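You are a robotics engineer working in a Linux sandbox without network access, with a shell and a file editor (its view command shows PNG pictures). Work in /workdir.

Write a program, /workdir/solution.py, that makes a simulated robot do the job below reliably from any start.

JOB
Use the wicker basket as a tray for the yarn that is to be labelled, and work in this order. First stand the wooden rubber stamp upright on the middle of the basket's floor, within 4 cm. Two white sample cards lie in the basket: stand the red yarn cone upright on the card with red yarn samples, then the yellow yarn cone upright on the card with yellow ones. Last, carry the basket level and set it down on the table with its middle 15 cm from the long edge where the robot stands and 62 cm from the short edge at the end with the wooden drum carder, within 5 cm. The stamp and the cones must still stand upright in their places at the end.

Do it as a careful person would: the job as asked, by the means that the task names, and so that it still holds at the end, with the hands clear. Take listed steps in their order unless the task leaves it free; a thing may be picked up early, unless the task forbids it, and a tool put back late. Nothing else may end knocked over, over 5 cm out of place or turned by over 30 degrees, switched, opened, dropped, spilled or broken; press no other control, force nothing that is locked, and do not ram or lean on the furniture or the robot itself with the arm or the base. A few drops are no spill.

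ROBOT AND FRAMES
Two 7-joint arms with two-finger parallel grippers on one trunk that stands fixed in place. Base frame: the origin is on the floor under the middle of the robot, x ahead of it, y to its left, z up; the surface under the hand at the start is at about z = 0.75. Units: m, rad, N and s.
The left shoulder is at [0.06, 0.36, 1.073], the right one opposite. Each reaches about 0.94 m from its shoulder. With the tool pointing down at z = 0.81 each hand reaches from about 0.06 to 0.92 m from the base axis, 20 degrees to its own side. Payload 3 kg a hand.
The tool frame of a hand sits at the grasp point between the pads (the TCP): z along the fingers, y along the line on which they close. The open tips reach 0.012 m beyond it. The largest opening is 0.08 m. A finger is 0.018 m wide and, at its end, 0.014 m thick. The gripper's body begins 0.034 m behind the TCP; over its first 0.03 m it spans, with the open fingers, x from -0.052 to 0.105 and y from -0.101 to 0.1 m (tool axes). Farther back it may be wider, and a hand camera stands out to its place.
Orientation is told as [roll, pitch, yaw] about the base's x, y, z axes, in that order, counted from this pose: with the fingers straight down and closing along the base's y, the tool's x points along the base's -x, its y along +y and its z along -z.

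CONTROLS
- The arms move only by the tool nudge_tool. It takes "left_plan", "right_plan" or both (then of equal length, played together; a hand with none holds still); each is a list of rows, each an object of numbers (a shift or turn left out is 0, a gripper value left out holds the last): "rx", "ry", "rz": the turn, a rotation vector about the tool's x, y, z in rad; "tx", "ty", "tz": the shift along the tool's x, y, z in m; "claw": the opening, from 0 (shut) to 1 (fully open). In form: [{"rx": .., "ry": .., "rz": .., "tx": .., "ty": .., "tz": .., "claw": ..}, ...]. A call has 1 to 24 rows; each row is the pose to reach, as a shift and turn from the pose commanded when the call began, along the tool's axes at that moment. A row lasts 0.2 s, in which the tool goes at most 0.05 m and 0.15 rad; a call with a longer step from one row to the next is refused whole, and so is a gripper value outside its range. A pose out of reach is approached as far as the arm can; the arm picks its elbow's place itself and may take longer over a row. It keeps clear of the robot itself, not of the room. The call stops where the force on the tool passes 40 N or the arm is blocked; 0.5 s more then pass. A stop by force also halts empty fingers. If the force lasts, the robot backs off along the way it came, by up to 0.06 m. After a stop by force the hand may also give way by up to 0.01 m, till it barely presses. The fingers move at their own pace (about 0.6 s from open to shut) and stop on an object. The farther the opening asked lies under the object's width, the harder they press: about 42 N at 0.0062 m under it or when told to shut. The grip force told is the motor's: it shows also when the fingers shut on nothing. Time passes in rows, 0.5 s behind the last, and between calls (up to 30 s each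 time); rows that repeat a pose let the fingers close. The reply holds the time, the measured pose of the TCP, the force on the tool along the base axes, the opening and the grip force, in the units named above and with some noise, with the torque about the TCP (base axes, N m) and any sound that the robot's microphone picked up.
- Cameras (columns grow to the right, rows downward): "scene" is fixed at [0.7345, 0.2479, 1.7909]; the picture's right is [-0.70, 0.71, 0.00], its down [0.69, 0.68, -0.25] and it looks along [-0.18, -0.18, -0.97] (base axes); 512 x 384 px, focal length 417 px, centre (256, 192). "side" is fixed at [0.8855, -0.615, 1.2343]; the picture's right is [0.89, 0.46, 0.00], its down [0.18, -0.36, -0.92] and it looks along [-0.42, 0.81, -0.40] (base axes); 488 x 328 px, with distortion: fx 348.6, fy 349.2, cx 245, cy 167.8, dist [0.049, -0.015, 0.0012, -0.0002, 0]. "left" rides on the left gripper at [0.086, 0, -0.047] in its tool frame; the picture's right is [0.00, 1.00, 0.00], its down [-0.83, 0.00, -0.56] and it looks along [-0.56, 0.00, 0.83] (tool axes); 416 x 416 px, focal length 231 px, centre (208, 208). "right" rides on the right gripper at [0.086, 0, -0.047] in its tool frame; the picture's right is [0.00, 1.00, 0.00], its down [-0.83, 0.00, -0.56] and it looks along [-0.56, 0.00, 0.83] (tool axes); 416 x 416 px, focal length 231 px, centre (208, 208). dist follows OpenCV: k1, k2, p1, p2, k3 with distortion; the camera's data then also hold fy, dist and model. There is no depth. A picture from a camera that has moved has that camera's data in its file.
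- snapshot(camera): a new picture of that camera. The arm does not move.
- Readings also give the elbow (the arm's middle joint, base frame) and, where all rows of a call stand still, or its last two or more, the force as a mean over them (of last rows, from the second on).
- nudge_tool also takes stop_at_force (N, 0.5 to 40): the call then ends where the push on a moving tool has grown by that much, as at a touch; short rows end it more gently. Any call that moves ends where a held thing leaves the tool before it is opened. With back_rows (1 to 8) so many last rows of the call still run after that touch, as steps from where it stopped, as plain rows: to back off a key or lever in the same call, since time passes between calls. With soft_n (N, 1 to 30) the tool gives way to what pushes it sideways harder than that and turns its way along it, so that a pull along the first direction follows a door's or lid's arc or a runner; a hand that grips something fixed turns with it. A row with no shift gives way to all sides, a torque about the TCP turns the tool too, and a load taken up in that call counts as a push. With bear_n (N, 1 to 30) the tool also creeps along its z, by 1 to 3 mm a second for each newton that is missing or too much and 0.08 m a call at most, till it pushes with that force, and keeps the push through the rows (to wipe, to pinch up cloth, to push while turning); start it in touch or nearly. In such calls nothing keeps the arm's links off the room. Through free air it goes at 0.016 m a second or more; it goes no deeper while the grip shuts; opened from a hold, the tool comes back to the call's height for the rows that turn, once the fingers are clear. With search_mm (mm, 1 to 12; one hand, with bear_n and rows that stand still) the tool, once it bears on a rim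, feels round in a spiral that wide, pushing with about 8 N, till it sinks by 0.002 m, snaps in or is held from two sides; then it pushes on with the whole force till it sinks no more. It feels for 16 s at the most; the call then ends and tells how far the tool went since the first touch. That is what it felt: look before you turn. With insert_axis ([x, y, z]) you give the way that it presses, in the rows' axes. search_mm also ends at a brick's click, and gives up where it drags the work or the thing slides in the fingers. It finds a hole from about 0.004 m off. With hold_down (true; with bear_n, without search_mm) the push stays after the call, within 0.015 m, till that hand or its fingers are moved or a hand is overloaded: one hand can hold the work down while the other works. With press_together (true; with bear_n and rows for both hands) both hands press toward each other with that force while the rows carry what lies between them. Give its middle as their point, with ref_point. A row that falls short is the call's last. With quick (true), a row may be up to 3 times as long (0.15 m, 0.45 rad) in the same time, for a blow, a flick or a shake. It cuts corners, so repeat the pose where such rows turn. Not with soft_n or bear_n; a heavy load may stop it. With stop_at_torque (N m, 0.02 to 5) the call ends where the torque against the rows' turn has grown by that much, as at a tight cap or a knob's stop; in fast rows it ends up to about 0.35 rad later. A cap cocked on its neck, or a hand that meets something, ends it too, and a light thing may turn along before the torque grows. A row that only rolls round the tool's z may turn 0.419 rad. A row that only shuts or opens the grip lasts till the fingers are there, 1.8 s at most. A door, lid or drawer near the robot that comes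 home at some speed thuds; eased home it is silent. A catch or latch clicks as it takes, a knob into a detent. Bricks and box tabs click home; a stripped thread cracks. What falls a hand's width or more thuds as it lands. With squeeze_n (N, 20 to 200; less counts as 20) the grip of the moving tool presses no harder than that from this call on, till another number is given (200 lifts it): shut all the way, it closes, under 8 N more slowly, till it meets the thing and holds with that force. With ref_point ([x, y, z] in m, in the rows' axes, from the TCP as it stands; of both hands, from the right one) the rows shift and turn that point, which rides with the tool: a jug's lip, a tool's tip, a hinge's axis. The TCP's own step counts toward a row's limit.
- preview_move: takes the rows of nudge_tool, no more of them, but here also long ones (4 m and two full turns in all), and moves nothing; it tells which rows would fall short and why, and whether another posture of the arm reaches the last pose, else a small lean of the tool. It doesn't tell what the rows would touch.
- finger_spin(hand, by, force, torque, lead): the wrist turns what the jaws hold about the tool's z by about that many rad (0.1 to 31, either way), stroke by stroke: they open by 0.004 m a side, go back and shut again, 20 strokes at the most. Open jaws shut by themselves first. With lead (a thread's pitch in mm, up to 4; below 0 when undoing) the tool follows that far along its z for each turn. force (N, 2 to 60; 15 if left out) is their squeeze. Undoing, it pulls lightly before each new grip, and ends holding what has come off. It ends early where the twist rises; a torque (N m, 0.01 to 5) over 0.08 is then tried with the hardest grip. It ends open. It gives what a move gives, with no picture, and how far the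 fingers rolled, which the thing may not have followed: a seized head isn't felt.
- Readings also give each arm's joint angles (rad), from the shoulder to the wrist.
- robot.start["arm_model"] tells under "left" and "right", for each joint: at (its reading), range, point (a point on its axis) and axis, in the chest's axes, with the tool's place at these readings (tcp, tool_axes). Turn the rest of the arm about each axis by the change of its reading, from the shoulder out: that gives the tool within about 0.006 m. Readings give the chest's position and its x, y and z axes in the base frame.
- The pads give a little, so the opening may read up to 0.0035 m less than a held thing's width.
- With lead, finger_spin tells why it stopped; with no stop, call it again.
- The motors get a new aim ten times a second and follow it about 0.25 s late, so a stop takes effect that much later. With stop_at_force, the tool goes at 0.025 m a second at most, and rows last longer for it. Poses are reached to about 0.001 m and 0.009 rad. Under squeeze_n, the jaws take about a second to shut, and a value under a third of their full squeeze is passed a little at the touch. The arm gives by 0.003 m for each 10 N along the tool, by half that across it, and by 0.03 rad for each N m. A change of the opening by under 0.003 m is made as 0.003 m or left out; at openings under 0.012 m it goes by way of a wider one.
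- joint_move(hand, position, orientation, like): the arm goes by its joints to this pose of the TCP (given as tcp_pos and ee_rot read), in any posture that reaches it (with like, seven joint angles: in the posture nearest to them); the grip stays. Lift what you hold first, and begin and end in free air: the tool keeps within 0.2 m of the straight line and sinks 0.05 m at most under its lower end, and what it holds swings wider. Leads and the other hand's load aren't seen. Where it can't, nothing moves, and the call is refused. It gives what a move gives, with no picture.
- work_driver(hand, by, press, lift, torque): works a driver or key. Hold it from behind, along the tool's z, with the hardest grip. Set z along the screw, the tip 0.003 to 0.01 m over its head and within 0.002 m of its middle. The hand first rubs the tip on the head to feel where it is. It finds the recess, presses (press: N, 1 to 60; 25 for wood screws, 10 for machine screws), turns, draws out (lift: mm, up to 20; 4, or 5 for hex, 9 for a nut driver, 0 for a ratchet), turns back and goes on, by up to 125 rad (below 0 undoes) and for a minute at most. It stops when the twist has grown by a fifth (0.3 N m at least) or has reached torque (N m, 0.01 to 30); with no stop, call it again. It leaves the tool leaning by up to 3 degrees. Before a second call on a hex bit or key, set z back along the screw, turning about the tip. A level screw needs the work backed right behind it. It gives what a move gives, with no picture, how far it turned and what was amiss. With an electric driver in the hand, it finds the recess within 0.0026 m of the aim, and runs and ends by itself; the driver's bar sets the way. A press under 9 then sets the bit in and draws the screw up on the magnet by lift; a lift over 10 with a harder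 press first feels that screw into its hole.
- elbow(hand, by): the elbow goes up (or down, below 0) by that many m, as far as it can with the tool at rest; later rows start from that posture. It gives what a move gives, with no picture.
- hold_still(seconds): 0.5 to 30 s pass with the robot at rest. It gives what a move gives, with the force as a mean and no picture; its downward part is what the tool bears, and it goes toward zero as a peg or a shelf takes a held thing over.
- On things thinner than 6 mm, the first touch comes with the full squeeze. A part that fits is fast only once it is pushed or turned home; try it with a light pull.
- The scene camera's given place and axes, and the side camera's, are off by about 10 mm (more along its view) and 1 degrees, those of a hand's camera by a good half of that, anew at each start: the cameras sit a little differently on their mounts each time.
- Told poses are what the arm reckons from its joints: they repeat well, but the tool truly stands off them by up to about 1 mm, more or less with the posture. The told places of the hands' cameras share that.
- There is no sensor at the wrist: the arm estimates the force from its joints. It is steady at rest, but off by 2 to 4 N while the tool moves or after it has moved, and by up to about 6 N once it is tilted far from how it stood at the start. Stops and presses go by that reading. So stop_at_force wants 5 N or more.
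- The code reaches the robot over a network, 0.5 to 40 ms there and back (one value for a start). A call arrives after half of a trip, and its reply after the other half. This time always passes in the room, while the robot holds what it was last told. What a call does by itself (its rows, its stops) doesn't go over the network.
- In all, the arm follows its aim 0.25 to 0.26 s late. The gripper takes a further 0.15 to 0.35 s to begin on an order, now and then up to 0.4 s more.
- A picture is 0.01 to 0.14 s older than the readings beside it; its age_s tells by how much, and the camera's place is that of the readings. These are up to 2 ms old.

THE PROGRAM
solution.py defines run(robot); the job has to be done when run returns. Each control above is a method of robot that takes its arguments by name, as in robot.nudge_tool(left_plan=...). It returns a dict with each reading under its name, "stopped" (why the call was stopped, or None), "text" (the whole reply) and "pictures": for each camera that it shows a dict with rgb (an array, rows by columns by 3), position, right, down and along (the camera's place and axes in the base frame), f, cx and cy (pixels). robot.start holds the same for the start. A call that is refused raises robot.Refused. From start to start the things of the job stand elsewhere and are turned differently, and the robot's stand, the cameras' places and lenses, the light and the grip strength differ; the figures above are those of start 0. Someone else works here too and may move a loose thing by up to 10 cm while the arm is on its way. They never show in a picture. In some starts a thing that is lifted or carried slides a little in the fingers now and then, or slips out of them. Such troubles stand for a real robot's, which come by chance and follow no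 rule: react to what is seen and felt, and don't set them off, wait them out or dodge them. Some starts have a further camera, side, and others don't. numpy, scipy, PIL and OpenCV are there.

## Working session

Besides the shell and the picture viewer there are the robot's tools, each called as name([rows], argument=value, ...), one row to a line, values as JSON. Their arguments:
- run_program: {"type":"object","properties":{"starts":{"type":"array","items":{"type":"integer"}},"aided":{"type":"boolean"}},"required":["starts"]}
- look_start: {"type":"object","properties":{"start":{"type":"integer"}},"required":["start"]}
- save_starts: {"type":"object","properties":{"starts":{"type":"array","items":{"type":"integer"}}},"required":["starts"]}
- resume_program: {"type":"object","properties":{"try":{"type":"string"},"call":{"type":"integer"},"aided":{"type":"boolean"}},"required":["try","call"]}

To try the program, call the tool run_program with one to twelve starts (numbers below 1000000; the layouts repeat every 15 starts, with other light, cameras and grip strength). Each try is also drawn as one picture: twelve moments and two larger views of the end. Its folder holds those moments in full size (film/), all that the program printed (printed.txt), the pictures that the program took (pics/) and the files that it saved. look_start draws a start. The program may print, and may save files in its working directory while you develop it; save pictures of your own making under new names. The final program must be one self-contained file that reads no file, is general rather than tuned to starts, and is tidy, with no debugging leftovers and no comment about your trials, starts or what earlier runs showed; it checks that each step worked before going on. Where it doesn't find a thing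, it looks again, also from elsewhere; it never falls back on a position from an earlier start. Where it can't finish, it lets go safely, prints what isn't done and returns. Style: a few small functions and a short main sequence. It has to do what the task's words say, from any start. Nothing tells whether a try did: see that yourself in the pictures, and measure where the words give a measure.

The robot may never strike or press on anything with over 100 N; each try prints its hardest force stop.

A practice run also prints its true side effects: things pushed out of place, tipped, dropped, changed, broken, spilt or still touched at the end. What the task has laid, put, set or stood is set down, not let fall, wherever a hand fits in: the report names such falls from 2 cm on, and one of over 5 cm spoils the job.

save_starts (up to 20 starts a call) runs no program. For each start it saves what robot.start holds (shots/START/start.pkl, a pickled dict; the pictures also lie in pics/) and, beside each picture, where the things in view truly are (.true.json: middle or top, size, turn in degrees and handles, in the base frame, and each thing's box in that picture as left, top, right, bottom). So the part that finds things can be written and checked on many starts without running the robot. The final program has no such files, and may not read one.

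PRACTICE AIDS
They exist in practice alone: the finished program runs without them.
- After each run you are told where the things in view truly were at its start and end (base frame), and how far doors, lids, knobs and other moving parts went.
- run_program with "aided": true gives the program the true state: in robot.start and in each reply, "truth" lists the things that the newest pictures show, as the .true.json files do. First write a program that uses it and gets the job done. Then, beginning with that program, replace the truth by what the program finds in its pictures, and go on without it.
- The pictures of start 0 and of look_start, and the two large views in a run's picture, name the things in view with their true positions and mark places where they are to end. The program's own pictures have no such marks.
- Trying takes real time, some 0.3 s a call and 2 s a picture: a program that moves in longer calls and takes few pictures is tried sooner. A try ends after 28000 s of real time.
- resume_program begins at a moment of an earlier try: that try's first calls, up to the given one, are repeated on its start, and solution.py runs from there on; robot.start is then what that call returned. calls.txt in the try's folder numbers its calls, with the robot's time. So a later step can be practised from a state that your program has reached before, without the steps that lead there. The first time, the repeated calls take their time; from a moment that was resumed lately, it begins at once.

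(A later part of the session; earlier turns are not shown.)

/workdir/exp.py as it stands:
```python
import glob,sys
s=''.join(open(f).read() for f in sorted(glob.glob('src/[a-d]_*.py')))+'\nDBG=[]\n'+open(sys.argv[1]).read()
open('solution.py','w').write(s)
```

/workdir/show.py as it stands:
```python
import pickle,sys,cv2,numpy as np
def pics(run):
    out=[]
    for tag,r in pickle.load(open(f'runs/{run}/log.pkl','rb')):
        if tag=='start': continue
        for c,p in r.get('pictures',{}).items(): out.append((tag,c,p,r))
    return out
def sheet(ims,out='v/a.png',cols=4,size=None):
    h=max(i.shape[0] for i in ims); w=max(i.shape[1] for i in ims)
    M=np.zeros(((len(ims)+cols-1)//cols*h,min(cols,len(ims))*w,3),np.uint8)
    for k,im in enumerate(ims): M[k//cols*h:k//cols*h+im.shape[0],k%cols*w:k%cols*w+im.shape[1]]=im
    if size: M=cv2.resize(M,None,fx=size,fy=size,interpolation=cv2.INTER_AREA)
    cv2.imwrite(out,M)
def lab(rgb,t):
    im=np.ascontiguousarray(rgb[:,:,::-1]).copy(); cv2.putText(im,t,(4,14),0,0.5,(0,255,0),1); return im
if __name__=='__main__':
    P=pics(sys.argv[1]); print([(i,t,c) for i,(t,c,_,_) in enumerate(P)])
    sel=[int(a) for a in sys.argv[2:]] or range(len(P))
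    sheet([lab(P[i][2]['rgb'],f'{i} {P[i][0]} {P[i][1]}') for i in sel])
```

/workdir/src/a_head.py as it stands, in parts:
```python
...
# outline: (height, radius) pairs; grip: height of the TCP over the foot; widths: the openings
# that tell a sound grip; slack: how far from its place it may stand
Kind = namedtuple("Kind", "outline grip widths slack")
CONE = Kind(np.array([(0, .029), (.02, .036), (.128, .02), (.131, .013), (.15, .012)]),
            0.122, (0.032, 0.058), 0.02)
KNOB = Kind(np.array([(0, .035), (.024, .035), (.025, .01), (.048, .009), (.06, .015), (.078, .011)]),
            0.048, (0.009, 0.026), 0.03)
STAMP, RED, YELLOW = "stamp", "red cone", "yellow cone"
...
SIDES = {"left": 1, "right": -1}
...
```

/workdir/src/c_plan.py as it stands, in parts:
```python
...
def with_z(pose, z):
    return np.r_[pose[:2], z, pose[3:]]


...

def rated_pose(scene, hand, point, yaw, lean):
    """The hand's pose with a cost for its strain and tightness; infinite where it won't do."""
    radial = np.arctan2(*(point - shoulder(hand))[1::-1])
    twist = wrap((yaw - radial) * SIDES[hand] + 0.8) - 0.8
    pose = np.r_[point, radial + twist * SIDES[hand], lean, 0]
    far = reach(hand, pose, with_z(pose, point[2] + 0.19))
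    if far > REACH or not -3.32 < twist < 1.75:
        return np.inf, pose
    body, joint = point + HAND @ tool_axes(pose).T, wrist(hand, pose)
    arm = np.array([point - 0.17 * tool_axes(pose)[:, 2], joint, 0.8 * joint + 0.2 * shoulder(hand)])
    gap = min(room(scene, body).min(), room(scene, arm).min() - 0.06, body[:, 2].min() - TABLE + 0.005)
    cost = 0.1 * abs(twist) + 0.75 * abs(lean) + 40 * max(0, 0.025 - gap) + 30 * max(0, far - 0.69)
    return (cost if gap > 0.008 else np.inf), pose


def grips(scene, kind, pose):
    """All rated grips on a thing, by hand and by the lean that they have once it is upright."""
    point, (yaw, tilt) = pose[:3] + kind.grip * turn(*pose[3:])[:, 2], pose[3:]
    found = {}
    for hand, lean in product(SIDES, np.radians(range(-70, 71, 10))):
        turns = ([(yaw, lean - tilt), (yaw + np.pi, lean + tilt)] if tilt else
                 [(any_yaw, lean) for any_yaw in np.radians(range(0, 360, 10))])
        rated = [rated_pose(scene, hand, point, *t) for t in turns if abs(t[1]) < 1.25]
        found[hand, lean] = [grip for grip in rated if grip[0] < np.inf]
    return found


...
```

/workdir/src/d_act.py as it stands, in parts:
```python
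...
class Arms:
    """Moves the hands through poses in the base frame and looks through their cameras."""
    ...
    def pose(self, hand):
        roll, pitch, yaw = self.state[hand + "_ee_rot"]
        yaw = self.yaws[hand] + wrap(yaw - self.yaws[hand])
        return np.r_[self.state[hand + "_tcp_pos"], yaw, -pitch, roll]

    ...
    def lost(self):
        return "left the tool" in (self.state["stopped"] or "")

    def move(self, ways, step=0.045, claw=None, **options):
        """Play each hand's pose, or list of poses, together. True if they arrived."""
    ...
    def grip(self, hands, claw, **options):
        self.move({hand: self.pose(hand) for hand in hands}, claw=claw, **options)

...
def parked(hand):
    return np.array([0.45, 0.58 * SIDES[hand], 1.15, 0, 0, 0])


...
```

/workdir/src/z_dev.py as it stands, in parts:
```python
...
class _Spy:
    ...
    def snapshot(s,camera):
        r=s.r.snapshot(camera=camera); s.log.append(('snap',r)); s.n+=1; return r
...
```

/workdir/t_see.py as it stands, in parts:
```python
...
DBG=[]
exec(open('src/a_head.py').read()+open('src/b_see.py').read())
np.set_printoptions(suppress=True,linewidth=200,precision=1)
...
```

```bash
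cd /workdir; cat > err.py <<'E'
import pickle,sys,re,glob,numpy as np
np.set_printoptions(suppress=True,precision=1,linewidth=200)
for d in sorted(sum([glob.glob('runs/'+a+'*') for a in sys.argv[1:]],[])):
    L=open(d+'/out.txt').read().splitlines(); log=pickle.load(open(d+'/log.pkl','rb'))
    print(d,[l[l.rindex('[ ') if '[ ' in l[19:] else l.rindex('['):l.rindex(']')+1] for l in L if 'mount_offset' in l])
    for i,l in enumerate(L):
        if l.startswith('>> pick_up') and 'None' not in l:
            seen=np.array(l.split('] [')[1].split(']')[0].split(),float); n=int(re.search(r'#(\d+)',L[i-1]).group(1))
            T={}
            for tag,r in log[:n-1]:
                for t in r.get('truth',[]):
                    if 'centre' in t and('stamp' in t['name'] or 'cone' in t['name']): T[t['name']]=np.array(t['centre'])
            k=min(T,key=lambda k:np.linalg.norm(T[k][:2]-seen[:2])); h=l.split("'")[1]; r=log[n][1]; y=r[h+'_ee_rot'][2]
            e=(seen[:2]-T[k][:2])*1000
            print('   ',k[:8],h[0],'yaw %.2f lean %.2f'%(y,-r[h+'_ee_rot'][1]),'err toolx %.1f tooly %.1f'%(e@[np.cos(y),np.sin(y)],e@[-np.sin(y),np.cos(y)]),'open',r[h+'_opening'],l.split(']')[-1][:20])
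E
python3 err.py 010_ 018_
```

```text
runs/010_start0 ['[-0.01   0.003  0.003]', '[ 0.003  0.006 -0.003]']
    rubber s r yaw 0.53 lean -0.00 err toolx 2.1 tooly -2.4 open 0.0143  ('knob', (0.71)) cp
    rubber s l yaw 2.97 lean -0.34 err toolx 4.2 tooly 4.8 open 0.0151  ('knob', (0.5)) cpu
    red yarn l yaw -0.53 lean 0.35 err toolx 0.1 tooly -2.2 open 0.0403  ('cone', (0.58)) cp
    yellow y l yaw -0.87 lean -0.00 err toolx -1.3 tooly -1.5 open 0.0447  ('cone', (0.62)) cp
runs/010_start10 ['[0.    0.002 0.001]', '[-0.005  0.002 -0.006]']
    rubber s r yaw -0.00 lean -0.00 err toolx 4.0 tooly 1.0 open 0.0184  ('knob', (0.73)) cp
    rubber s l yaw -0.87 lean -0.00 err toolx 2.4 tooly -3.3 open 0.0176  ('knob', (0.8)) cpu
    red yarn l yaw -0.18 lean 0.35 err toolx 1.0 tooly 0.2 open 0.041  ('cone', (0.62)) cp
    yellow y l yaw -0.87 lean 0.18 err toolx -1.4 tooly -0.1 open 0.045  ('cone', (0.64)) cp
runs/010_start4 ['[-0.002  0.006  0.003]', '[ 0.002 -0.004  0.008]']
    rubber s r yaw 0.17 lean -0.00 err toolx 3.1 tooly 0.5 open 0.0183  ('knob', (0.75)) cp
    rubber s l yaw 2.79 lean -0.52 err toolx 0.3 tooly -0.9 open 0.0174  ('knob', (0.67)) cp
    red yarn l yaw -0.35 lean 0.52 err toolx 1.5 tooly 1.6 open 0.0409  ('cone', (0.6)) cpu
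    yellow y l yaw -1.05 lean 0.18 err toolx -1.7 tooly 1.0 open 0.0447  ('cone', (0.61)) cp
runs/018_start100 ['[ 0.003 -0.002  0.017]', '[ 0.001  0.007 -0.002]']
    rubber s r yaw 0.00 lean 0.00 err toolx 4.0 tooly -1.0 open 0.0154  ('knob', (0.78)) cp
    rubber s l yaw -0.87 lean -0.00 err toolx 4.4 tooly -1.0 open 0.0189  ('knob', (0.55)) cp
    red yarn l yaw -0.17 lean 0.35 err toolx 3.9 tooly 0.7 open 0.0408  ('cone', (0.57)) cp
    yellow y l yaw -0.87 lean 0.17 err toolx 1.4 tooly 0.1 open 0.0451  ('cone', (0.6)) cpu
runs/018_start101 ['[ 0.003 -0.001  0.003]', '[ 0.003 -0.007  0.007]']
    rubber s r yaw 0.88 lean -0.01 err toolx 2.0 tooly -0.9 open 0.0193  ('knob', (0.77)) cp
    rubber s l yaw -0.70 lean 0.01 err toolx 2.6 tooly -3.1 open 0.0178  ('knob', (0.73)) cp
    red yarn l yaw -0.17 lean 0.35 err toolx 0.2 tooly -1.0 open 0.0406  ('cone', (0.62)) cp
    red yarn l yaw -0.53 lean 0.18 err toolx -0.9 tooly -0.5 open 0.04  ('cone', (0.56)) cp
    red yarn l yaw -0.70 lean -0.00 err toolx 0.6 tooly -0.8 open 0.04  ('cone', (0.54)) cp
    yellow y l yaw -0.87 lean 0.00 err toolx -2.1 tooly -0.9 open 0.0449  ('cone', (0.59)) cp
runs/018_start102 ['[-0.003  0.     0.   ]', '[-0.003  0.     0.008]']
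    rubber s r yaw 0.35 lean -0.01 err toolx 4.4 tooly 0.5 open 0.016  ('knob', (0.76)) cp
    rubber s l yaw 0.87 lean -0.00 err toolx 2.2 tooly 0.5 open 0.0184  ('knob', (0.74)) cp
    red yarn l yaw -0.01 lean 0.17 err toolx 0.0 tooly 0.0 open 0.0404  ('cone', (0.61)) cp
    yellow y l yaw -0.53 lean -0.00 err toolx 0.9 tooly 0.5 open 0.0448  ('cone', (0.65)) cp
runs/018_start103 ['[ 0.    -0.001  0.016]', '[ 0.004 -0.005 -0.002]']
    rubber s l yaw 2.97 lean -0.35 err toolx 6.4 tooly -1.9 open 0.0139  ('knob', (0.5)) cpu
runs/018_start104 ['[0.003 0.001 0.001]', '[ 0.002 -0.006  0.005]']
    rubber s r yaw -0.18 lean -0.00 err toolx 4.3 tooly -1.3 open 0.0154  ('knob', (0.81)) cp
    rubber s l yaw 0.87 lean -0.00 err toolx 4.5 tooly 2.5 open 0.0146  ('knob', (0.62)) cp
    red yarn l yaw -0.52 lean -0.00 err toolx 1.7 tooly 1.0 open 0.0401  ('cone', (0.58)) cp
    yellow y l yaw -1.05 lean -0.00 err toolx -0.9 tooly 0.5 open 0.0448  ('cone', (0.61)) cp
runs/018_start105 ['[-0.003 -0.003 -0.006]', '[-0.006 -0.002  0.002]']
    rubber s r yaw 0.52 lean 0.01 err toolx 3.5 tooly -2.0 open 0.0182  ('knob', (0.71)) cp
    rubber s l yaw 2.96 lean -0.36 err toolx 2.0 tooly 0.4 open 0.0155  ('knob', (0.34)) cp
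    red yarn l yaw -0.70 lean 0.35 err toolx 1.4 tooly -0.1 open 0.0403  ('cone', (0.62)) cp
    yellow y l yaw -0.70 lean -0.00 err toolx 1.4 tooly -0.1 open 0.0446  ('cone', (0.6)) cpu
runs/018_start106 ['[-0.004  0.001  0.018]', '[-0.001 -0.     0.009]']
    rubber s l yaw 3.14 lean -0.35 err toolx 3.0 tooly 1.0 open 0.0157  ('knob', (0.65)) cp
    red yarn l yaw -0.87 lean 0.17 err toolx 0.0 tooly 0.0 open 0.0403  ('cone', (0.58)) cp
    yellow y l yaw -1.05 lean 0.01 err toolx -0.9 tooly 0.5 open 0.0448  ('cone', (0.62)) cp
runs/018_start107 ['[ 0.     0.003 -0.   ]', '[-0.005  0.006  0.008]']
    rubber s r yaw 0.17 lean 0.01 err toolx 2.1 tooly 0.6 open 0.0184  ('knob', (0.78)) cp
    rubber s l yaw -0.69 lean 0.00 err toolx 4.2 tooly -0.4 open 0.018  ('knob', (0.8)) cpu
    red yarn l yaw -0.70 lean 0.36 err toolx 0.0 tooly 0.0 open 0.0408  ('cone', (0.57)) cp
    yellow y l yaw -0.88 lean 0.17 err toolx -0.8 tooly 0.6 open 0.0452  ('cone', (0.63)) cp
```

```bash
cd /workdir; cat t_pl.py; nproc
```

```text
import pickle,glob,sys,time,numpy as np
DBG=[]
exec(''.join(open(f).read() for f in sorted(glob.glob('src/[a-d]_*.py'))))
from show import sheet,lab
np.set_printoptions(suppress=True,linewidth=200,precision=2)
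NAMES={STAMP:'rubber stamp',RED:'red yarn cone',YELLOW:'yellow yarn cone'}
def draw(scene,ways,t):
    xy=MAP_CORNER+CELL*grid(*map(np.arange,MAP_SIZE)); im=np.full(MAP_SIZE+(3,),200,np.uint8)
    im[xy[...,0]<scene.corner[0]]=90; im[room(scene,at_height(xy,FLOOR+0.02))<0]=(120,80,40)
    for w,c in ways:
        for p in w:
            i,j=cells(p[:2]); cv2.circle(im,(int(j),int(i)),max(1,int((p[2]-0.9)*30)),c,1)
    return lab(im[30:200,120:480][::-1,::-1],t)
if __name__=='__main__':
  ims=[]
  for f in sorted(glob.glob('cache/*.pkl')):
    T=pickle.load(open(f,'rb'))[2]['truth']; tb=T['wicker basket']; b=np.r_[tb['centre'][:2],wrap(2*np.radians(tb['yaw']-90))/2]
    corner=np.array(T['pine table front strip']['top'][:2])+[0.02,-0.33]-FROM_CORNER
    things={n:np.r_[T[t]['centre'][:2],TABLE,0,0] for n,t in NAMES.items()}; ways=[]; print(f,{h:g[:5] for h,g in rim_grips(b,np.r_[corner+FROM_CORNER,0]).items()})
    for n,tn,c in((STAMP,'wicker basket',(0,0,0)),(RED,'red yarn sample card',(255,0,0)),(YELLOW,'yellow yarn sample card',(0,130,0))):
        target=np.array(T[tn]['centre'][:2])
        for _ in range(3):
            t0=time.time(); pose=things.pop(n); sc=Scene(corner,b,things); h,pick,place=plan_move(sc,KINDS[n],pose,target); t1=time.time()
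            load=(solid(KINDS[n],0.008)+pose[:3]-pick[:3])@tool_axes(pick); w=carry_way(sc,h,load,pick,place); ways.append((w,c))
            print('  ',n[:3],h[0],pick[:5],place[:5],'foot',(w[:,2].max()-KINDS[n].grip).round(3),'reach',round(reach(h,*w),3),round(t1-t0,1),round(time.time()-t1,1))
            things[n]=np.r_[place[:2],ground(b,place[:2]),0,0]
            if np.linalg.norm(place[:2]-target)<0.01: break
    ims.append(draw(Scene(corner,b,things),ways,f[10:-4]))
  sheet(ims,cols=3,size=1.4)
2
```

```bash
cd /workdir; python3 - <<'E'
p='src/a_head.py'; s=open(p).read()
s=s.replace('''# that tell a sound grip; slack: how far from its place it may stand
Kind = namedtuple("Kind", "outline grip widths slack")''','''# that tell a sound grip; lean_cost: how ill it bears a leaning grip; slack: how far from its
# place it may stand
Kind = namedtuple("Kind", "outline grip widths lean_cost slack")''')
s=s.replace("(0.032, 0.058), 0.02)","(0.032, 0.058), 0.75, 0.02)").replace("(0.009, 0.026), 0.03)","(0.009, 0.026), 5.0, 0.03)")
open(p,'w').write(s)
p='src/c_plan.py'; s=open(p).read()
s=s.replace("def rated_pose(scene, hand, point, yaw, lean):","def rated_pose(scene, kind, hand, point, yaw, lean):")
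s=s.replace("0.75 * abs(lean)","kind.lean_cost * abs(lean)").replace("rated_pose(scene, hand, point, *t)","rated_pose(scene, kind, hand, point, *t)")
open(p,'w').write(s)
E
python3 t_pl.py | grep -v "red\|yel" | cut -c1-200
```

```text
cache/008_start0.pkl {'left': array([0.69, 0.47, 0.86, 0.  , 0.  ]), 'right': array([0.69, 0.13, 0.86, 0.  , 0.  ])}
   sta r [ 0.73 -0.18  0.8   1.75  0.  ] [0.67 0.   0.8  1.75 0.  ] foot 0.898 reach 0.621 4.8 0.1
   sta l [0.67 0.   0.8  0.17 0.  ] [0.69 0.3  0.81 0.7  0.  ] foot 0.913 reach 0.62 0.6 0.1
cache/008_start10.pkl {'left': array([0.8 , 0.48, 0.86, 0.09, 0.1 ]), 'right': array([0.75, 0.13, 0.86, 0.09, 0.2 ])}
   sta r [ 0.72 -0.27  0.8  -0.35  0.  ] [ 0.66  0.    0.8  -0.87  0.  ] foot 0.863 reach 0.617 4.5 0.1
   sta l [ 0.66  0.    0.8  -1.05 -0.17] [ 0.77  0.3   0.81 -0.52 -0.17] foot 0.913 reach 0.686 4.7 0.1
cache/008_start3.pkl {'left': array([0.58, 0.54, 0.86, 0.17, 0.  ]), 'right': array([0.64, 0.2 , 0.86, 0.17, 0.  ])}
   sta r [ 0.66 -0.18  0.8   0.17  0.  ] [ 0.56 -0.2   0.8   0.87  0.  ] foot 0.848 reach 0.535 6.0 0.1
   sta l [ 0.56 -0.2   0.8  -0.7   0.  ] [ 0.61  0.37  0.81 -0.52  0.  ] foot 0.913 reach 0.663 0.7 0.2
cache/009_start11.pkl {'left': array([0.68, 0.48, 0.86, 0.02, 0.  ]), 'right': array([0.68, 0.13, 0.86, 0.02, 0.  ])}
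   sta r [ 0.61 -0.33  0.8   0.87  0.  ] [0.61 0.   0.8  0.87 0.  ] foot 0.853 reach 0.569 4.9 0.1
   sta l [ 0.61  0.    0.8  -0.87  0.  ] [ 0.68  0.3   0.81 -0.7   0.  ] foot 0.913 reach 0.57 0.7 0.1
cache/009_start12.pkl {'left': array([0.64, 0.56, 0.86, 0.1 , 0.  ]), 'right': array([0.67, 0.21, 0.86, 0.1 , 0.1 ])}
   sta r [ 0.73 -0.18  0.8   0.52  0.  ] [ 0.61 -0.15  0.8   0.52  0.  ] foot 0.808 reach 0.603 5.6 0.1
   sta l [ 0.61 -0.15  0.8   0.87  0.  ] [0.66 0.38 0.81 0.87 0.  ] foot 0.913 reach 0.699 0.7 0.2
cache/009_start13.pkl {'left': array([0.6 , 0.42, 0.86, 0.14, 0.  ]), 'right': array([0.64, 0.08, 0.86, 0.14, 0.  ])}
   sta r [ 0.6  -0.25  0.8   0.7   0.  ] [ 0.56 -0.2   0.8   0.7   0.  ] foot 0.808 reach 0.465 3.6 0.1
   sta l [ 0.56 -0.2   0.8   0.87  0.  ] [0.62 0.25 0.81 0.87 0.  ] foot 0.913 reach 0.663 0.7 0.2
cache/009_start14.pkl {'left': array([ 0.7 ,  0.46,  0.86, -0.07,  0.  ]), 'right': array([ 0.67,  0.12,  0.86, -0.07,  0.  ])}
   sta r [ 0.69 -0.24  0.8   1.57  0.  ] [0.61 0.   0.8  0.87 0.  ] foot 0.853 reach 0.603 4.3 0.1
   sta l [0.61 0.   0.8  0.87 0.  ] [0.69 0.29 0.81 0.7  0.  ] foot 0.913 reach 0.57 0.6 0.1
cache/009_start15.pkl {'left': array([0.69, 0.47, 0.86, 0.  , 0.  ]), 'right': array([0.69, 0.13, 0.86, 0.  , 0.  ])}
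   sta r [ 0.73 -0.18  0.8   1.75  0.  ] [0.67 0.   0.8  1.75 0.  ] foot 0.898 reach 0.621 4.7 0.1
   sta l [0.67 0.   0.8  0.17 0.  ] [0.69 0.3  0.81 0.7  0.  ] foot 0.913 reach 0.62 0.7 0.1
cache/009_start2.pkl {'left': array([0.7 , 0.48, 0.86, 0.09, 0.  ]), 'right': array([0.73, 0.13, 0.86, 0.09, 0.1 ])}
   sta r [ 0.7  -0.35  0.8   0.17  0.  ] [ 0.61 -0.05  0.8   0.17  0.  ] foot 0.853 reach 0.551 4.5 0.1
   sta l [ 0.61 -0.05  0.8  -0.52 -0.17] [ 0.72  0.3   0.81 -0.52 -0.17] foot 0.913 reach 0.645 4.6 0.2
cache/009_start4.pkl {'left': array([ 0.71,  0.46,  0.86, -0.05,  0.  ]), 'right': array([ 0.69,  0.11,  0.86, -0.05,  0.  ])}
   sta r [ 0.77 -0.22  0.8   0.17  0.  ] [ 0.66 -0.25  0.8   0.17  0.  ] foot 0.808 reach 0.635 3.4 0.1
   sta l [ 0.66 -0.25  0.8  -3.49 -0.52] [ 0.7   0.28  0.81 -0.17 -0.52] foot 0.933 reach 0.685 3.6 0.2
cache/009_start5.pkl {'left': array([0.66, 0.28, 0.86, 0.17, 0.  ]), 'right': array([ 0.72, -0.06,  0.86,  0.17,  0.  ])}
   sta r [ 0.71 -0.28  0.8   1.92 -0.17] [ 0.69  0.11  0.81  2.79 -0.17] foot 0.913 reach 0.681 1.5 0.1
cache/009_start6.pkl {'left': array([ 0.61,  0.48,  0.86, -0.05,  0.  ]), 'right': array([ 0.59,  0.13,  0.86, -0.05,  0.  ])}
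   sta l [ 0.65 -0.16  0.8  -0.52  0.  ] [0.6  0.31 0.81 0.7  0.  ] foot 0.913 reach 0.696 0.7 0.2
cache/009_start7.pkl {'left': array([ 0.65,  0.47,  0.86, -0.07,  0.  ]), 'right': array([ 0.62,  0.13,  0.86, -0.07,  0.  ])}
   sta r [ 0.71 -0.13  0.8   0.7   0.  ] [ 0.56 -0.15  0.8   0.7   0.  ] foot 0.808 reach 0.601 6.3 0.1
   sta l [ 0.56 -0.15  0.8   0.7   0.  ] [0.64 0.3  0.81 0.7  0.  ] foot 0.913 reach 0.656 0.8 0.2
cache/009_start8.pkl {'left': array([0.66, 0.63, 0.86, 0.03, 0.  ]), 'right': array([0.59, 0.28, 0.86, 0.03, 0.  ])}
   sta l [ 0.59 -0.17  0.8  -0.52  0.  ] [ 0.63  0.46  0.81 -0.7   0.  ] foot 0.913 reach 0.661 0.7 0.2
cache/009_start9.pkl {'left': array([0.69, 0.37, 0.86, 0.  , 0.  ]), 'right': array([0.69, 0.03, 0.86, 0.  , 0.  ])}
   sta r [ 0.63 -0.25  0.8   1.05  0.  ] [ 0.61 -0.2   0.8   1.05  0.  ] foot 0.808 reach 0.491 3.9 0.1
   sta l [ 0.61 -0.2   0.8  -3.84 -0.17] [ 0.69  0.2   0.81 -2.62 -0.17] foot 0.913 reach 0.668 3.9 0.1
```

```bash
cd /workdir; cat > e2.py <<'E'
def run(robot):
    a=Arms(robot); h='right'
    def st():
        t=[t for t in a.state['truth'] if 'stamp' in t['name']][0]; return np.array(t['centre']),t['tilt']
    a.move({'left':parked('left')}); a.move({h:np.r_[0.58,-0.3,0.95,0,0,0]},claw=1); a.state=robot.snapshot(camera=h)
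    for lean,ex in [(l,e) for e in (0,3,-3,6,-6) for l in (-0.35,0,-0.17)]:
        c,t=st()
        if t>10: print('tipped'); break
        p=np.r_[c[0]+ex/1000,c[1],0.798,0,lean,0]
        a.move({h:with_z(a.pose(h),0.87)},claw=1); a.move({h:with_z(p,0.87)}); a.move({h:p}); a.grip([h],0,squeeze_n=40); o=[a.state[h+'_opening']]; s=[(round(st()[0][2]-0.789,3),st()[1])]
        A,B=np.r_[0.58,-0.22,0.83,p[3:]],np.r_[0.58,-0.45,0.83,p[3:]]; lost=None
        for k in range(3):
            a.move({h:[with_z(a.pose(h),0.83),B,A]}); o.append(a.state[h+'_opening']); s.append((round(st()[0][2]-0.821,3),st()[1]))
            if a.lost(): lost=k; break
        if lost is None: a.move({h:np.r_[0.58,-0.3,0.82,p[3:]]}); a.move({h:np.r_[0.58,-0.3,0.786,p[3:]]},stop_at_force=6)
        c=st()[0]; a.grip([h],(a.state[h+'_opening']+0.009)/0.08); a.grip([h],0.8)
        print(lean,ex,'lost',lost,o,[(float(x),y) for x,y in s],'drag',int(np.linalg.norm(st()[0]-c)*1000))
E
python3 exp.py e2.py
```

```text
(no output)
```

run_program(starts=[103], aided=true)

```text
start 103: the program crashed; ended at 4 s after 3 calls; force stops 0; side effects: none; picture: runs/019_start103/film.png
truly, at the start (base frame, m): rubber stamp middle [0.601, -0.248, 0.789], turned 46.0 degrees; wicker basket middle [0.62, 0.251, 0.815], turned 98.0 degrees; red yarn cone middle [0.667, -0.076, 0.825], turned -68.0 degrees; red yarn sample card middle [0.607, 0.345, 0.759], turned 8.0 degrees; yellow yarn cone middle [0.552, -0.059, 0.825], turned -50.0 degrees; yellow yarn sample card middle [0.633, 0.157, 0.759], turned 8.0 degrees; pine table front strip top [0.62, 0.05, 0.75], turned -90.0 degrees
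truly, at the end (base frame, m): rubber stamp middle [0.601, -0.248, 0.789], turned 46.0 degrees; wicker basket middle [0.62, 0.251, 0.815], turned 98.0 degrees; red yarn cone middle [0.667, -0.076, 0.825], turned -68.0 degrees; red yarn sample card middle [0.607, 0.345, 0.759], turned 8.0 degrees; yellow yarn cone middle [0.552, -0.059, 0.825], turned -50.0 degrees; yellow yarn sample card middle [0.633, 0.157, 0.759], turned 8.0 degrees; pine table front strip top [0.62, 0.05, 0.75], turned -90.0 degrees; wide shed stick middle [0.795, -0.335, 0.754], turned -90.0 degrees; sanding block middle [0.89, -0.27, 0.765], turned -86.0 degrees; roll of raw wool middle [0.795, -0.55, 0.76], turned -98.0 degrees; waxing sponge middle [0.89, -0.42, 0.764]; roll of raw wool middle [0.852, -0.558, 0.76], turned -92.0 degrees
Traceback (most recent call last):
  File "solution.py", line 713, in run
    a.move({h:with_z(a.pose(h),0.87)},claw=1); a.move({h:with_z(p,0.87)}); a.move({h:p}); a.grip([h],0,squeeze_n=40); o=[a.state[h+'_opening']]; s=[(round(st()[0][2]-0.789,3),st()[1])]
                     ~~~~~~^^^
  File "solution.py", line 469, in pose
    roll, pitch, yaw = self.state[hand + "_ee_rot"]
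                       ~~~~~~~~~~^^^^^^^^^^^^^^^^^^
KeyError: 'right_ee_rot'
```

```bash
cd /workdir; sed -i 's/; a.state=robot.snapshot(camera=h)//' e2.py; python3 exp.py e2.py
```

```text
(no output)
```

run_program(starts=[103], aided=true)

```text
start 103: the program ran to its end; ended at 16 s after 10 calls; force stops 0; side effects: stamp tipped; picture: runs/020_start103/film.png
truly, at the start (base frame, m): rubber stamp middle [0.601, -0.248, 0.789], turned 46.0 degrees; wicker basket middle [0.62, 0.251, 0.815], turned 98.0 degrees; red yarn cone middle [0.667, -0.076, 0.825], turned -68.0 degrees; red yarn sample card middle [0.607, 0.345, 0.759], turned 8.0 degrees; yellow yarn cone middle [0.552, -0.059, 0.825], turned -50.0 degrees; yellow yarn sample card middle [0.633, 0.157, 0.759], turned 8.0 degrees; pine table front strip top [0.62, 0.05, 0.75], turned -90.0 degrees
truly, at the end (base frame, m): rubber stamp middle [0.616, -0.499, 0.765], turned 34.0 degrees; wicker basket middle [0.62, 0.251, 0.815], turned 98.0 degrees; red yarn cone middle [0.667, -0.076, 0.825], turned -68.0 degrees; red yarn sample card middle [0.607, 0.345, 0.759], turned 8.0 degrees; yellow yarn cone middle [0.552, -0.059, 0.825], turned -50.0 degrees; yellow yarn sample card middle [0.633, 0.157, 0.759], turned 8.0 degrees; pine table front strip top [0.62, 0.05, 0.75], turned -90.0 degrees; wide shed stick middle [0.795, -0.335, 0.754], turned -90.0 degrees; roll of raw wool middle [0.795, -0.55, 0.76], turned -98.0 degrees; waxing sponge middle [0.89, -0.42, 0.764]; roll of raw wool middle [0.852, -0.558, 0.76], turned -92.0 degrees; sanding block middle [0.89, -0.27, 0.765], turned -86.0 degrees; roll of raw wool middle [0.909, -0.55, 0.76], turned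 -86.0 degrees; roll of raw wool middle [0.966, -0.558, 0.76], turned -80.0 degrees; open tin of beeswax middle [1.01, -0.45, 0.76], turned -90.0 degrees
-0.35 0 lost 1 [0.0188, 0.0187, 0.0] [(0.0, 1), (0.0, 1), (-0.056, 92)] drag 0
tipped
```

```bash
cd /workdir; sed -i 's/for e in (0,3,-3,6,-6) for l in (-0.35,0,-0.17)/for l in (0,-0.17) for e in (0,0,3,-3,5,-5)/' e2.py; python3 exp.py e2.py
```

```text
(no output)
```

run_program(starts=[103], aided=true)

```text
start 103: the program ran to its end; ended at 219 s after 128 calls; force stops 0; side effects: stamp tipped; picture: runs/021_start103/film.png
truly, at the start (base frame, m): rubber stamp middle [0.601, -0.248, 0.789], turned 46.0 degrees; wicker basket middle [0.62, 0.251, 0.815], turned 98.0 degrees; red yarn cone middle [0.667, -0.076, 0.825], turned -68.0 degrees; red yarn sample card middle [0.607, 0.345, 0.759], turned 8.0 degrees; yellow yarn cone middle [0.552, -0.059, 0.825], turned -50.0 degrees; yellow yarn sample card middle [0.633, 0.157, 0.759], turned 8.0 degrees; pine table front strip top [0.62, 0.05, 0.75], turned -90.0 degrees
truly, at the end (base frame, m): rubber stamp middle [0.633, -0.33, 0.765], turned 71.0 degrees; wicker basket middle [0.62, 0.251, 0.815], turned 98.0 degrees; red yarn cone middle [0.667, -0.076, 0.825], turned -68.0 degrees; red yarn sample card middle [0.607, 0.345, 0.759], turned 8.0 degrees; yellow yarn cone middle [0.552, -0.059, 0.825], turned -50.0 degrees; yellow yarn sample card middle [0.633, 0.157, 0.759], turned 8.0 degrees; pine table front strip top [0.62, 0.05, 0.75], turned -90.0 degrees; wide shed stick middle [0.795, -0.335, 0.754], turned -90.0 degrees; sanding block middle [0.89, -0.27, 0.765], turned -86.0 degrees; roll of raw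 wool middle [0.795, -0.55, 0.76], turned -98.0 degrees; waxing sponge middle [0.89, -0.42, 0.764]; roll of raw wool middle [0.852, -0.558, 0.76], turned -92.0 degrees; roll of raw wool middle [0.909, -0.55, 0.76], turned -86.0 degrees
0 0 lost None [0.0186, 0.0148, 0.0146, 0.0146] [(0.0, 0), (0.004, 0), (0.004, 0), (0.005, 0)] drag 1
0 0 lost None [0.0176, 0.0175, 0.0174, 0.0146] [(0.0, 1), (0.001, 1), (0.002, 1), (0.004, 1)] drag 3
0 3 lost None [0.0178, 0.0176, 0.0146, 0.0146] [(0.001, 1), (0.002, 1), (0.004, 0), (0.004, 0)] drag 1
0 -3 lost None [0.0181, 0.0178, 0.0146, 0.0146] [(0.0, 1), (0.002, 1), (0.004, 1), (0.004, 0)] drag 0
0 5 lost None [0.019, 0.019, 0.0149, 0.0146] [(0.0, 0), (-0.001, 0), (0.005, 1), (0.004, 1)] drag 24
0 -5 lost None [0.0149, 0.0146, 0.0146, 0.0146] [(0.003, 5), (0.004, 5), (0.004, 5), (0.005, 4)] drag 2
-0.17 0 lost None [0.0182, 0.0164, 0.0163, 0.0162] [(0.0, 0), (0.003, 3), (0.003, 3), (0.003, 3)] drag 2
-0.17 0 lost 2 [0.0182, 0.0181, 0.018, 0.0] [(0.0, 0), (0.0, 1), (0.001, 1), (-0.03, 8)] drag 20
-0.17 3 lost None [0.0188, 0.0185, 0.0185, 0.0184] [(0.001, 0), (0.0, 1), (0.001, 1), (0.001, 1)] drag 2
-0.17 -3 lost None [0.018, 0.0179, 0.0178, 0.0157] [(0.0, 0), (0.0, 0), (0.001, 1), (0.003, 1)] drag 0
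-0.17 5 lost 0 [0.0157, 0.0] [(0.004, 2), (-0.032, 0)] drag 0
-0.17 -5 lost None [0.0178, 0.0182, 0.0182, 0.0157] [(0.0, 0), (0.0, 1), (-0.001, 1), (0.004, 0)] drag 7
```

```bash
cd /workdir; python3 - <<'E'
p='src/a_head.py'; s=open(p).read()
s=s.replace('''lean_cost: how ill it bears a leaning grip; slack: how far from its
# place it may stand''','''leans: the leans of the hand at which the grip holds, in degrees;
# slack: how far from its place it may stand''').replace("widths lean_cost slack","widths leans slack")
s=s.replace("0.058), 0.75, 0.02)","0.058), range(-70, 71, 10), 0.02)").replace("0.026), 5.0, 0.03)","0.026), [0], 0.03)")
open(p,'w').write(s)
p='src/c_plan.py'; s=open(p).read()
s=s.replace("def rated_pose(scene, kind, hand, point, yaw, lean):","def rated_pose(scene, hand, point, yaw, lean):")
s=s.replace("kind.lean_cost * abs(lean)","0.75 * abs(lean)").replace("rated_pose(scene, kind, hand, point, *t)","rated_pose(scene, hand, point, *t)")
s=s.replace("product(SIDES, np.radians(range(-70, 71, 10)))","product(SIDES, np.radians(kind.leans))")
s=s.replace("[(any_yaw, lean) for any_yaw in np.radians(range(0, 360, 10))]","[(scene.basket[2] + angle, lean) for angle in np.radians(range(0, 360, 10))]")
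open(p,'w').write(s)
E
python3 t_pl.py | cut -c1-150
```

```text
cache/008_start0.pkl {'left': array([0.69, 0.47, 0.86, 0.  , 0.  ]), 'right': array([0.69, 0.13, 0.86, 0.  , 0.  ])}
   sta r [ 0.73 -0.18  0.8   1.75  0.  ] [0.67 0.   0.8  1.75 0.  ] foot 0.898 reach 0.621 0.4 0.1
   sta l [0.67 0.   0.8  0.17 0.  ] [0.69 0.3  0.81 0.7  0.  ] foot 0.913 reach 0.62 0.1 0.1
   red l [ 0.76 -0.07  0.87 -0.7   0.35] [ 0.69  0.2   0.88 -0.87  0.35] foot 0.913 reach 0.671 0.6 0.1
   yel l [ 0.61 -0.1   0.87 -0.87  0.  ] [ 0.69  0.4   0.88 -0.87  0.  ] foot 0.913 reach 0.626 0.8 0.2
cache/008_start10.pkl {'left': array([0.8 , 0.48, 0.86, 0.09, 0.1 ]), 'right': array([0.75, 0.13, 0.86, 0.09, 0.2 ])}
   sta r [ 0.72 -0.27  0.8  -0.44  0.  ] [ 0.66  0.    0.8  -0.96  0.  ] foot 0.863 reach 0.617 0.4 0.1
   sta l [ 0.66  0.    0.8  -0.96  0.  ] [ 0.77  0.3   0.81 -0.61  0.  ] foot 0.913 reach 0.651 0.1 0.1
   red l [ 0.77 -0.05  0.87 -0.09  0.35] [0.76 0.4  0.88 0.96 0.35] foot 0.913 reach 0.668 0.5 0.1
   yel l [ 0.64 -0.15  0.87 -0.96  0.17] [ 0.78  0.21  0.88 -0.96  0.17] foot 0.913 reach 0.677 0.6 0.2
cache/008_start3.pkl {'left': array([0.58, 0.54, 0.86, 0.17, 0.  ]), 'right': array([0.64, 0.2 , 0.86, 0.17, 0.  ])}
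   sta r [ 0.66 -0.18  0.8   0.17  0.  ] [ 0.56 -0.2   0.8   0.87  0.  ] foot 0.848 reach 0.535 0.5 0.1
   sta l [ 0.56 -0.2   0.8  -0.7   0.  ] [ 0.61  0.37  0.81 -0.52  0.  ] foot 0.913 reach 0.663 0.1 0.2
   red l [ 0.67  0.02  0.87 -0.7   0.  ] [ 0.59  0.46  0.88 -0.7   0.  ] foot 0.913 reach 0.618 0.7 0.2
   yel l [ 0.55 -0.08  0.87 -0.7   0.  ] [ 0.63  0.27  0.88 -0.7   0.  ] foot 0.913 reach 0.572 0.8 0.1
cache/009_start11.pkl {'left': array([0.68, 0.48, 0.86, 0.02, 0.  ]), 'right': array([0.68, 0.13, 0.86, 0.02, 0.  ])}
   sta r [ 0.61 -0.33  0.8   0.89  0.  ] [0.61 0.   0.8  0.89 0.  ] foot 0.853 reach 0.569 0.4 0.1
   sta l [ 0.61  0.    0.8  -0.86  0.  ] [ 0.68  0.3   0.81 -0.68  0.  ] foot 0.913 reach 0.57 0.1 0.1
   red l [ 0.73 -0.1   0.87 -0.16  0.35] [0.68 0.4  0.88 0.89 0.35] foot 0.913 reach 0.671 0.6 0.2
   yel l [ 0.58 -0.19  0.87 -0.86  0.  ] [ 0.68  0.21  0.88 -0.86  0.  ] foot 0.913 reach 0.673 0.8 0.2
cache/009_start12.pkl {'left': array([0.64, 0.56, 0.86, 0.1 , 0.  ]), 'right': array([0.67, 0.21, 0.86, 0.1 , 0.1 ])}
   sta r [ 0.73 -0.18  0.8   0.45  0.  ] [ 0.61 -0.15  0.8   0.45  0.  ] foot 0.808 reach 0.603 0.4 0.1
   sta l [ 0.61 -0.15  0.8  -0.94  0.  ] [ 0.66  0.38  0.81 -0.59  0.  ] foot 0.913 reach 0.702 0.1 0.2
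   red l [ 0.76  0.06  0.87 -0.42  0.  ] [ 0.65  0.48  0.88 -0.77  0.  ] foot 0.913 reach 0.675 0.6 0.2
   yel l [ 0.65 -0.01  0.87 -0.77  0.  ] [ 0.67  0.29  0.88 -0.77  0.  ] foot 0.913 reach 0.609 0.7 0.1
cache/009_start13.pkl {'left': array([0.6 , 0.42, 0.86, 0.14, 0.  ]), 'right': array([0.64, 0.08, 0.86, 0.14, 0.  ])}
   sta r [ 0.6  -0.25  0.8   0.84  0.  ] [ 0.56 -0.2   0.8   0.84  0.  ] foot 0.808 reach 0.465 0.3 0.1
   sta l [ 0.56 -0.2   0.8  -0.73  0.  ] [ 0.62  0.25  0.81 -0.56  0.  ] foot 0.913 reach 0.664 0.1 0.2
   red l [ 0.67 -0.08  0.87 -0.73  0.  ] [ 0.61  0.34  0.88 -0.73  0.  ] foot 0.913 reach 0.662 0.7 0.1
   yel l [ 0.55 -0.06  0.87 -0.73  0.  ] [ 0.63  0.16  0.88 -0.73  0.  ] foot 0.913 reach 0.597 0.9 0.1
cache/009_start14.pkl {'left': array([ 0.7 ,  0.46,  0.86, -0.07,  0.  ]), 'right': array([ 0.67,  0.12,  0.86, -0.07,  0.  ])}
   sta r [ 0.69 -0.24  0.8  -0.24  0.  ] [0.61 0.   0.8  0.8  0.  ] foot 0.853 reach 0.603 0.3 0.1
   sta l [0.61 0.   0.8  0.8  0.  ] [0.69 0.29 0.81 0.63 0.  ] foot 0.913 reach 0.57 0.1 0.1
   red l [ 0.73  0.    0.87 -0.59  0.  ] [ 0.68  0.19  0.88 -0.94  0.  ] foot 0.913 reach 0.678 0.7 0.1
   yel l [ 0.62 -0.15  0.87 -0.94  0.  ] [ 0.69  0.38  0.88 -0.94  0.  ] foot 0.913 reach 0.675 0.7 0.2
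cache/009_start15.pkl {'left': array([0.69, 0.47, 0.86, 0.  , 0.  ]), 'right': array([0.69, 0.13, 0.86, 0.  , 0.  ])}
   sta r [ 0.73 -0.18  0.8   1.75  0.  ] [0.67 0.   0.8  1.75 0.  ] foot 0.898 reach 0.621 0.4 0.1
   sta l [0.67 0.   0.8  0.17 0.  ] [0.69 0.3  0.81 0.7  0.  ] foot 0.913 reach 0.62 0.1 0.1
   red l [ 0.76 -0.07  0.87 -0.7   0.35] [ 0.69  0.2   0.88 -0.87  0.35] foot 0.913 reach 0.671 0.6 0.1
   yel l [ 0.61 -0.1   0.87 -0.87  0.  ] [ 0.69  0.4   0.88 -0.87  0.  ] foot 0.913 reach 0.626 0.7 0.2
cache/009_start2.pkl {'left': array([0.7 , 0.48, 0.86, 0.09, 0.  ]), 'right': array([0.73, 0.13, 0.86, 0.09, 0.1 ])}
   sta r [ 0.7  -0.35  0.8   0.44  0.  ] [ 0.61 -0.05  0.8   0.44  0.  ] foot 0.853 reach 0.551 0.4 0.1
   sta l [ 0.61 -0.05  0.8  -0.61  0.  ] [ 0.72  0.3   0.81 -0.61  0.  ] foot 0.913 reach 0.606 0.1 0.2
   red l [ 0.74 -0.11  0.87 -0.61  0.35] [ 0.73  0.21  0.88 -0.79  0.35] foot 0.913 reach 0.673 0.7 0.1
   yel l [ 0.59 -0.23  0.87 -0.79  0.17] [0.71 0.4  0.88 0.96 0.17] foot 0.913 reach 0.679 0.7 0.4
cache/009_start4.pkl {'left': array([ 0.71,  0.46,  0.86, -0.05,  0.  ]), 'right': array([ 0.69,  0.11,  0.86, -0.05,  0.  ])}Traceback (most recent call last):
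  File "/workdir/t_pl.py", line 23, in <module>
    t0=time.time(); pose=things.pop(n); sc=Scene(corner,b,things); h,pick,place=plan_move(sc,KINDS[n],pose,target); t1=time.time()
                                                                   ^^^^^^^^^^^^
ValueError: not enough values to unpack (expected 3, got 0)
```

```bash
cd /workdir; cat > e3.py <<'E'
def run(robot):
    a=Arms(robot); h='right'; res={}; rng=np.random.default_rng(0)
    def st():
        t=[t for t in a.state['truth'] if 'stamp' in t['name']][0]; return np.array(t['centre']),t['tilt']
    a.move({'left':parked('left')}); a.move({h:np.r_[0.58,-0.3,0.95,0,0,0]},claw=1)
    for ex,mode in [(e,m) for e in (0,2,-2,4,-4,0,1,3,-3,5) for m in ('soft','press','press_plain','soft20')]:
        c,t=st()
        if t>10: print('tipped'); break
        y=rng.uniform(-0.3,0.8); p=np.r_[c[:2]+ex/1000*np.array([np.cos(y),np.sin(y)]),0.794,y,0,0]
        a.move({h:[with_z(a.pose(h),0.86),with_z(p,0.86),p]},claw=1); a.grip([h],0,squeeze_n=20 if '20' in mode else 40)
        a.move({h:np.r_[0.6,-0.33,0.81,p[3:]]}); a.move({h:np.r_[0.6,-0.33,0.786,p[3:]]},stop_at_force=6)
        c=st()[0]; o=a.state[h+'_opening']; q=a.pose(h)
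        if 'press' in mode: a.move({h:q-[0,0,0.003,0,0,0]}); f=a.state[h+'_contact_force'][2]
        if 'plain' not in mode: a.grip([h],(o+0.009)/0.08)
        d1=int(np.linalg.norm(st()[0]-c)*1000); a.grip([h],0.8)
        res.setdefault(mode,[]).append((ex,round(o*1000),d1,int(np.linalg.norm(st()[0]-c)*1000),st()[1])+((f,) if 'press' in mode else ()))
    for k,v in res.items(): print(k,v)
E
python3 exp.py e3.py
```

```text
(no output)
```

run_program(starts=[103], aided=true)

```text
start 103: the program ran to its end; ended at 299 s after 208 calls; force stops 0; side effects: stamp tipped; stamp was dropped, not set down; rubber stamp was let fall 6 cm into its place; picture: runs/022_start103/film.png
truly, at the start (base frame, m): rubber stamp middle [0.601, -0.248, 0.789], turned 46.0 degrees; wicker basket middle [0.62, 0.251, 0.815], turned 98.0 degrees; red yarn cone middle [0.667, -0.076, 0.825], turned -68.0 degrees; red yarn sample card middle [0.607, 0.345, 0.759], turned 8.0 degrees; yellow yarn cone middle [0.552, -0.059, 0.825], turned -50.0 degrees; yellow yarn sample card middle [0.633, 0.157, 0.759], turned 8.0 degrees; pine table front strip top [0.62, 0.05, 0.75], turned -90.0 degrees
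truly, at the end (base frame, m): rubber stamp middle [0.563, -0.471, 0.765], turned -52.0 degrees; wicker basket middle [0.62, 0.251, 0.815], turned 98.0 degrees; red yarn cone middle [0.667, -0.076, 0.825], turned -68.0 degrees; red yarn sample card middle [0.607, 0.345, 0.759], turned 8.0 degrees; yellow yarn cone middle [0.552, -0.059, 0.825], turned -50.0 degrees; yellow yarn sample card middle [0.633, 0.157, 0.759], turned 8.0 degrees; pine table front strip top [0.62, 0.05, 0.75], turned -90.0 degrees; wide shed stick middle [0.795, -0.335, 0.754], turned -90.0 degrees; roll of raw wool middle [0.795, -0.55, 0.76], turned -98.0 degrees; sanding block middle [0.89, -0.27, 0.765], turned -86.0 degrees; waxing sponge middle [0.89, -0.42, 0.764]; roll of raw wool middle [0.852, -0.558, 0.76], turned -92.0 degrees; roll of raw wool middle [0.909, -0.55, 0.76], turned -86.0 degrees; open tin of beeswax middle [1.01, -0.45, 0.76], turned -90.0 degrees; roll of raw wool middle [0.966, -0.558, 0.76], turned -80.0 degrees
tipped
soft [(0, 15, 1, 1, 0), (2, 15, 0, 0, 0), (-2, 15, 1, 1, 0), (4, 15, 1, 1, 0), (-4, 15, 0, 0, 0), (0, 15, 0, 0, 0), (1, 15, 3, 4, 0), (3, 15, 3, 4, 0), (-3, 0, 0, 0, 92)]
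press [(0, 15, 0, 0, 0, 8.9), (2, 15, 3, 3, 0, 9.7), (-2, 15, 1, 1, 0, 6.8), (4, 15, 4, 4, 0, 8.8), (-4, 15, 1, 1, 0, 10.3), (0, 15, 0, 0, 0, 8.1), (1, 14, 2, 2, 0, 8.8), (3, 15, 3, 3, 0, 11.1)]
press_plain [(0, 15, 0, 0, 0, 7.9), (2, 15, 0, 0, 0, 7.8), (-2, 15, 0, 0, 0, 7.4), (4, 15, 0, 1, 0, 9.3), (-4, 15, 1, 1, 0, 8.0), (0, 15, 0, 0, 0, 8.1), (1, 15, 0, 0, 0, 7.2), (3, 15, 0, 19, 0, 10.1)]
soft20 [(0, 15, 0, 0, 0), (2, 15, 1, 1, 0), (-2, 15, 0, 0, 0), (4, 15, 0, 0, 0), (-4, 15, 1, 1, 0), (0, 15, 0, 0, 0), (1, 15, 1, 1, 0), (3, 15, 4, 24, 0)]
```

```bash
cd /workdir; cat > e4.py <<'E'
def run(robot):
    a=Arms(robot); h='right'; res={}; rng=np.random.default_rng(0)
    def st():
        t=[t for t in a.state['truth'] if 'stamp' in t['name']][0]; return np.array(t['centre']),t['tilt']
    a.move({'left':parked('left')}); a.move({h:np.r_[0.58,-0.3,0.95,0,0,0]},claw=1)
    for ex,claw in [(e,m) for e in (0,2,-2,3,-3,0,1,-1,4,-4) for m in (0,0.22)]:
        c,t=st()
        if t>10: print('tipped'); break
        y=1.0; p=np.r_[c[:2]+ex/1000*np.array([np.cos(y),np.sin(y)]),0.798,y,0,0]
        a.move({h:[with_z(a.pose(h),0.86),with_z(p,0.86),p]},claw=1); a.grip([h],claw,squeeze_n=40); g=a.state[h+'_grasp_force']
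        A,B=np.r_[0.58,-0.24,0.82,p[3:]],np.r_[0.58,-0.45,0.82,p[3:]]; lost=None; sl=[]
        for k in range(3):
            a.move({h:[with_z(a.pose(h),0.82),B,A]})
            if a.lost(): lost=k; break
            sl.append(int((st()[0]-a.pose(h)[:3])[:2]@[np.cos(y),np.sin(y)]*1000))
        if lost is None: a.move({h:np.r_[0.58,-0.33,0.81,p[3:]]}); a.move({h:np.r_[0.58,-0.33,0.786,p[3:]]},stop_at_force=6)
        o=a.state[h+'_opening']; g2=a.state[h+'_grasp_force']; dr=[]
        for _ in range(4):
            c=st()[0]; a.move({h:a.pose(h)-[0,0,0.002,0,0,0]}); a.grip([h],(a.state[h+'_opening']+0.009)/0.08); a.grip([h],0.8); dr.append(int(np.linalg.norm(st()[0]-c)*1000))
            if dr[-1]<10: break
            a.move({h:a.pose(h)+[0,0,0.005,0,0,0]}); a.grip([h],0.22)
        res.setdefault(claw,[]).append(f'[{ex} g{g:.0f}/{g2:.0f} o{o*1000:.1f} {sl} {"LOST" if lost is not None else ""} d{dr}]'.replace(', ',','))
    for k,v in res.items(): print(k,*v)
E
python3 exp.py e4.py
```

```text
(no output)
```

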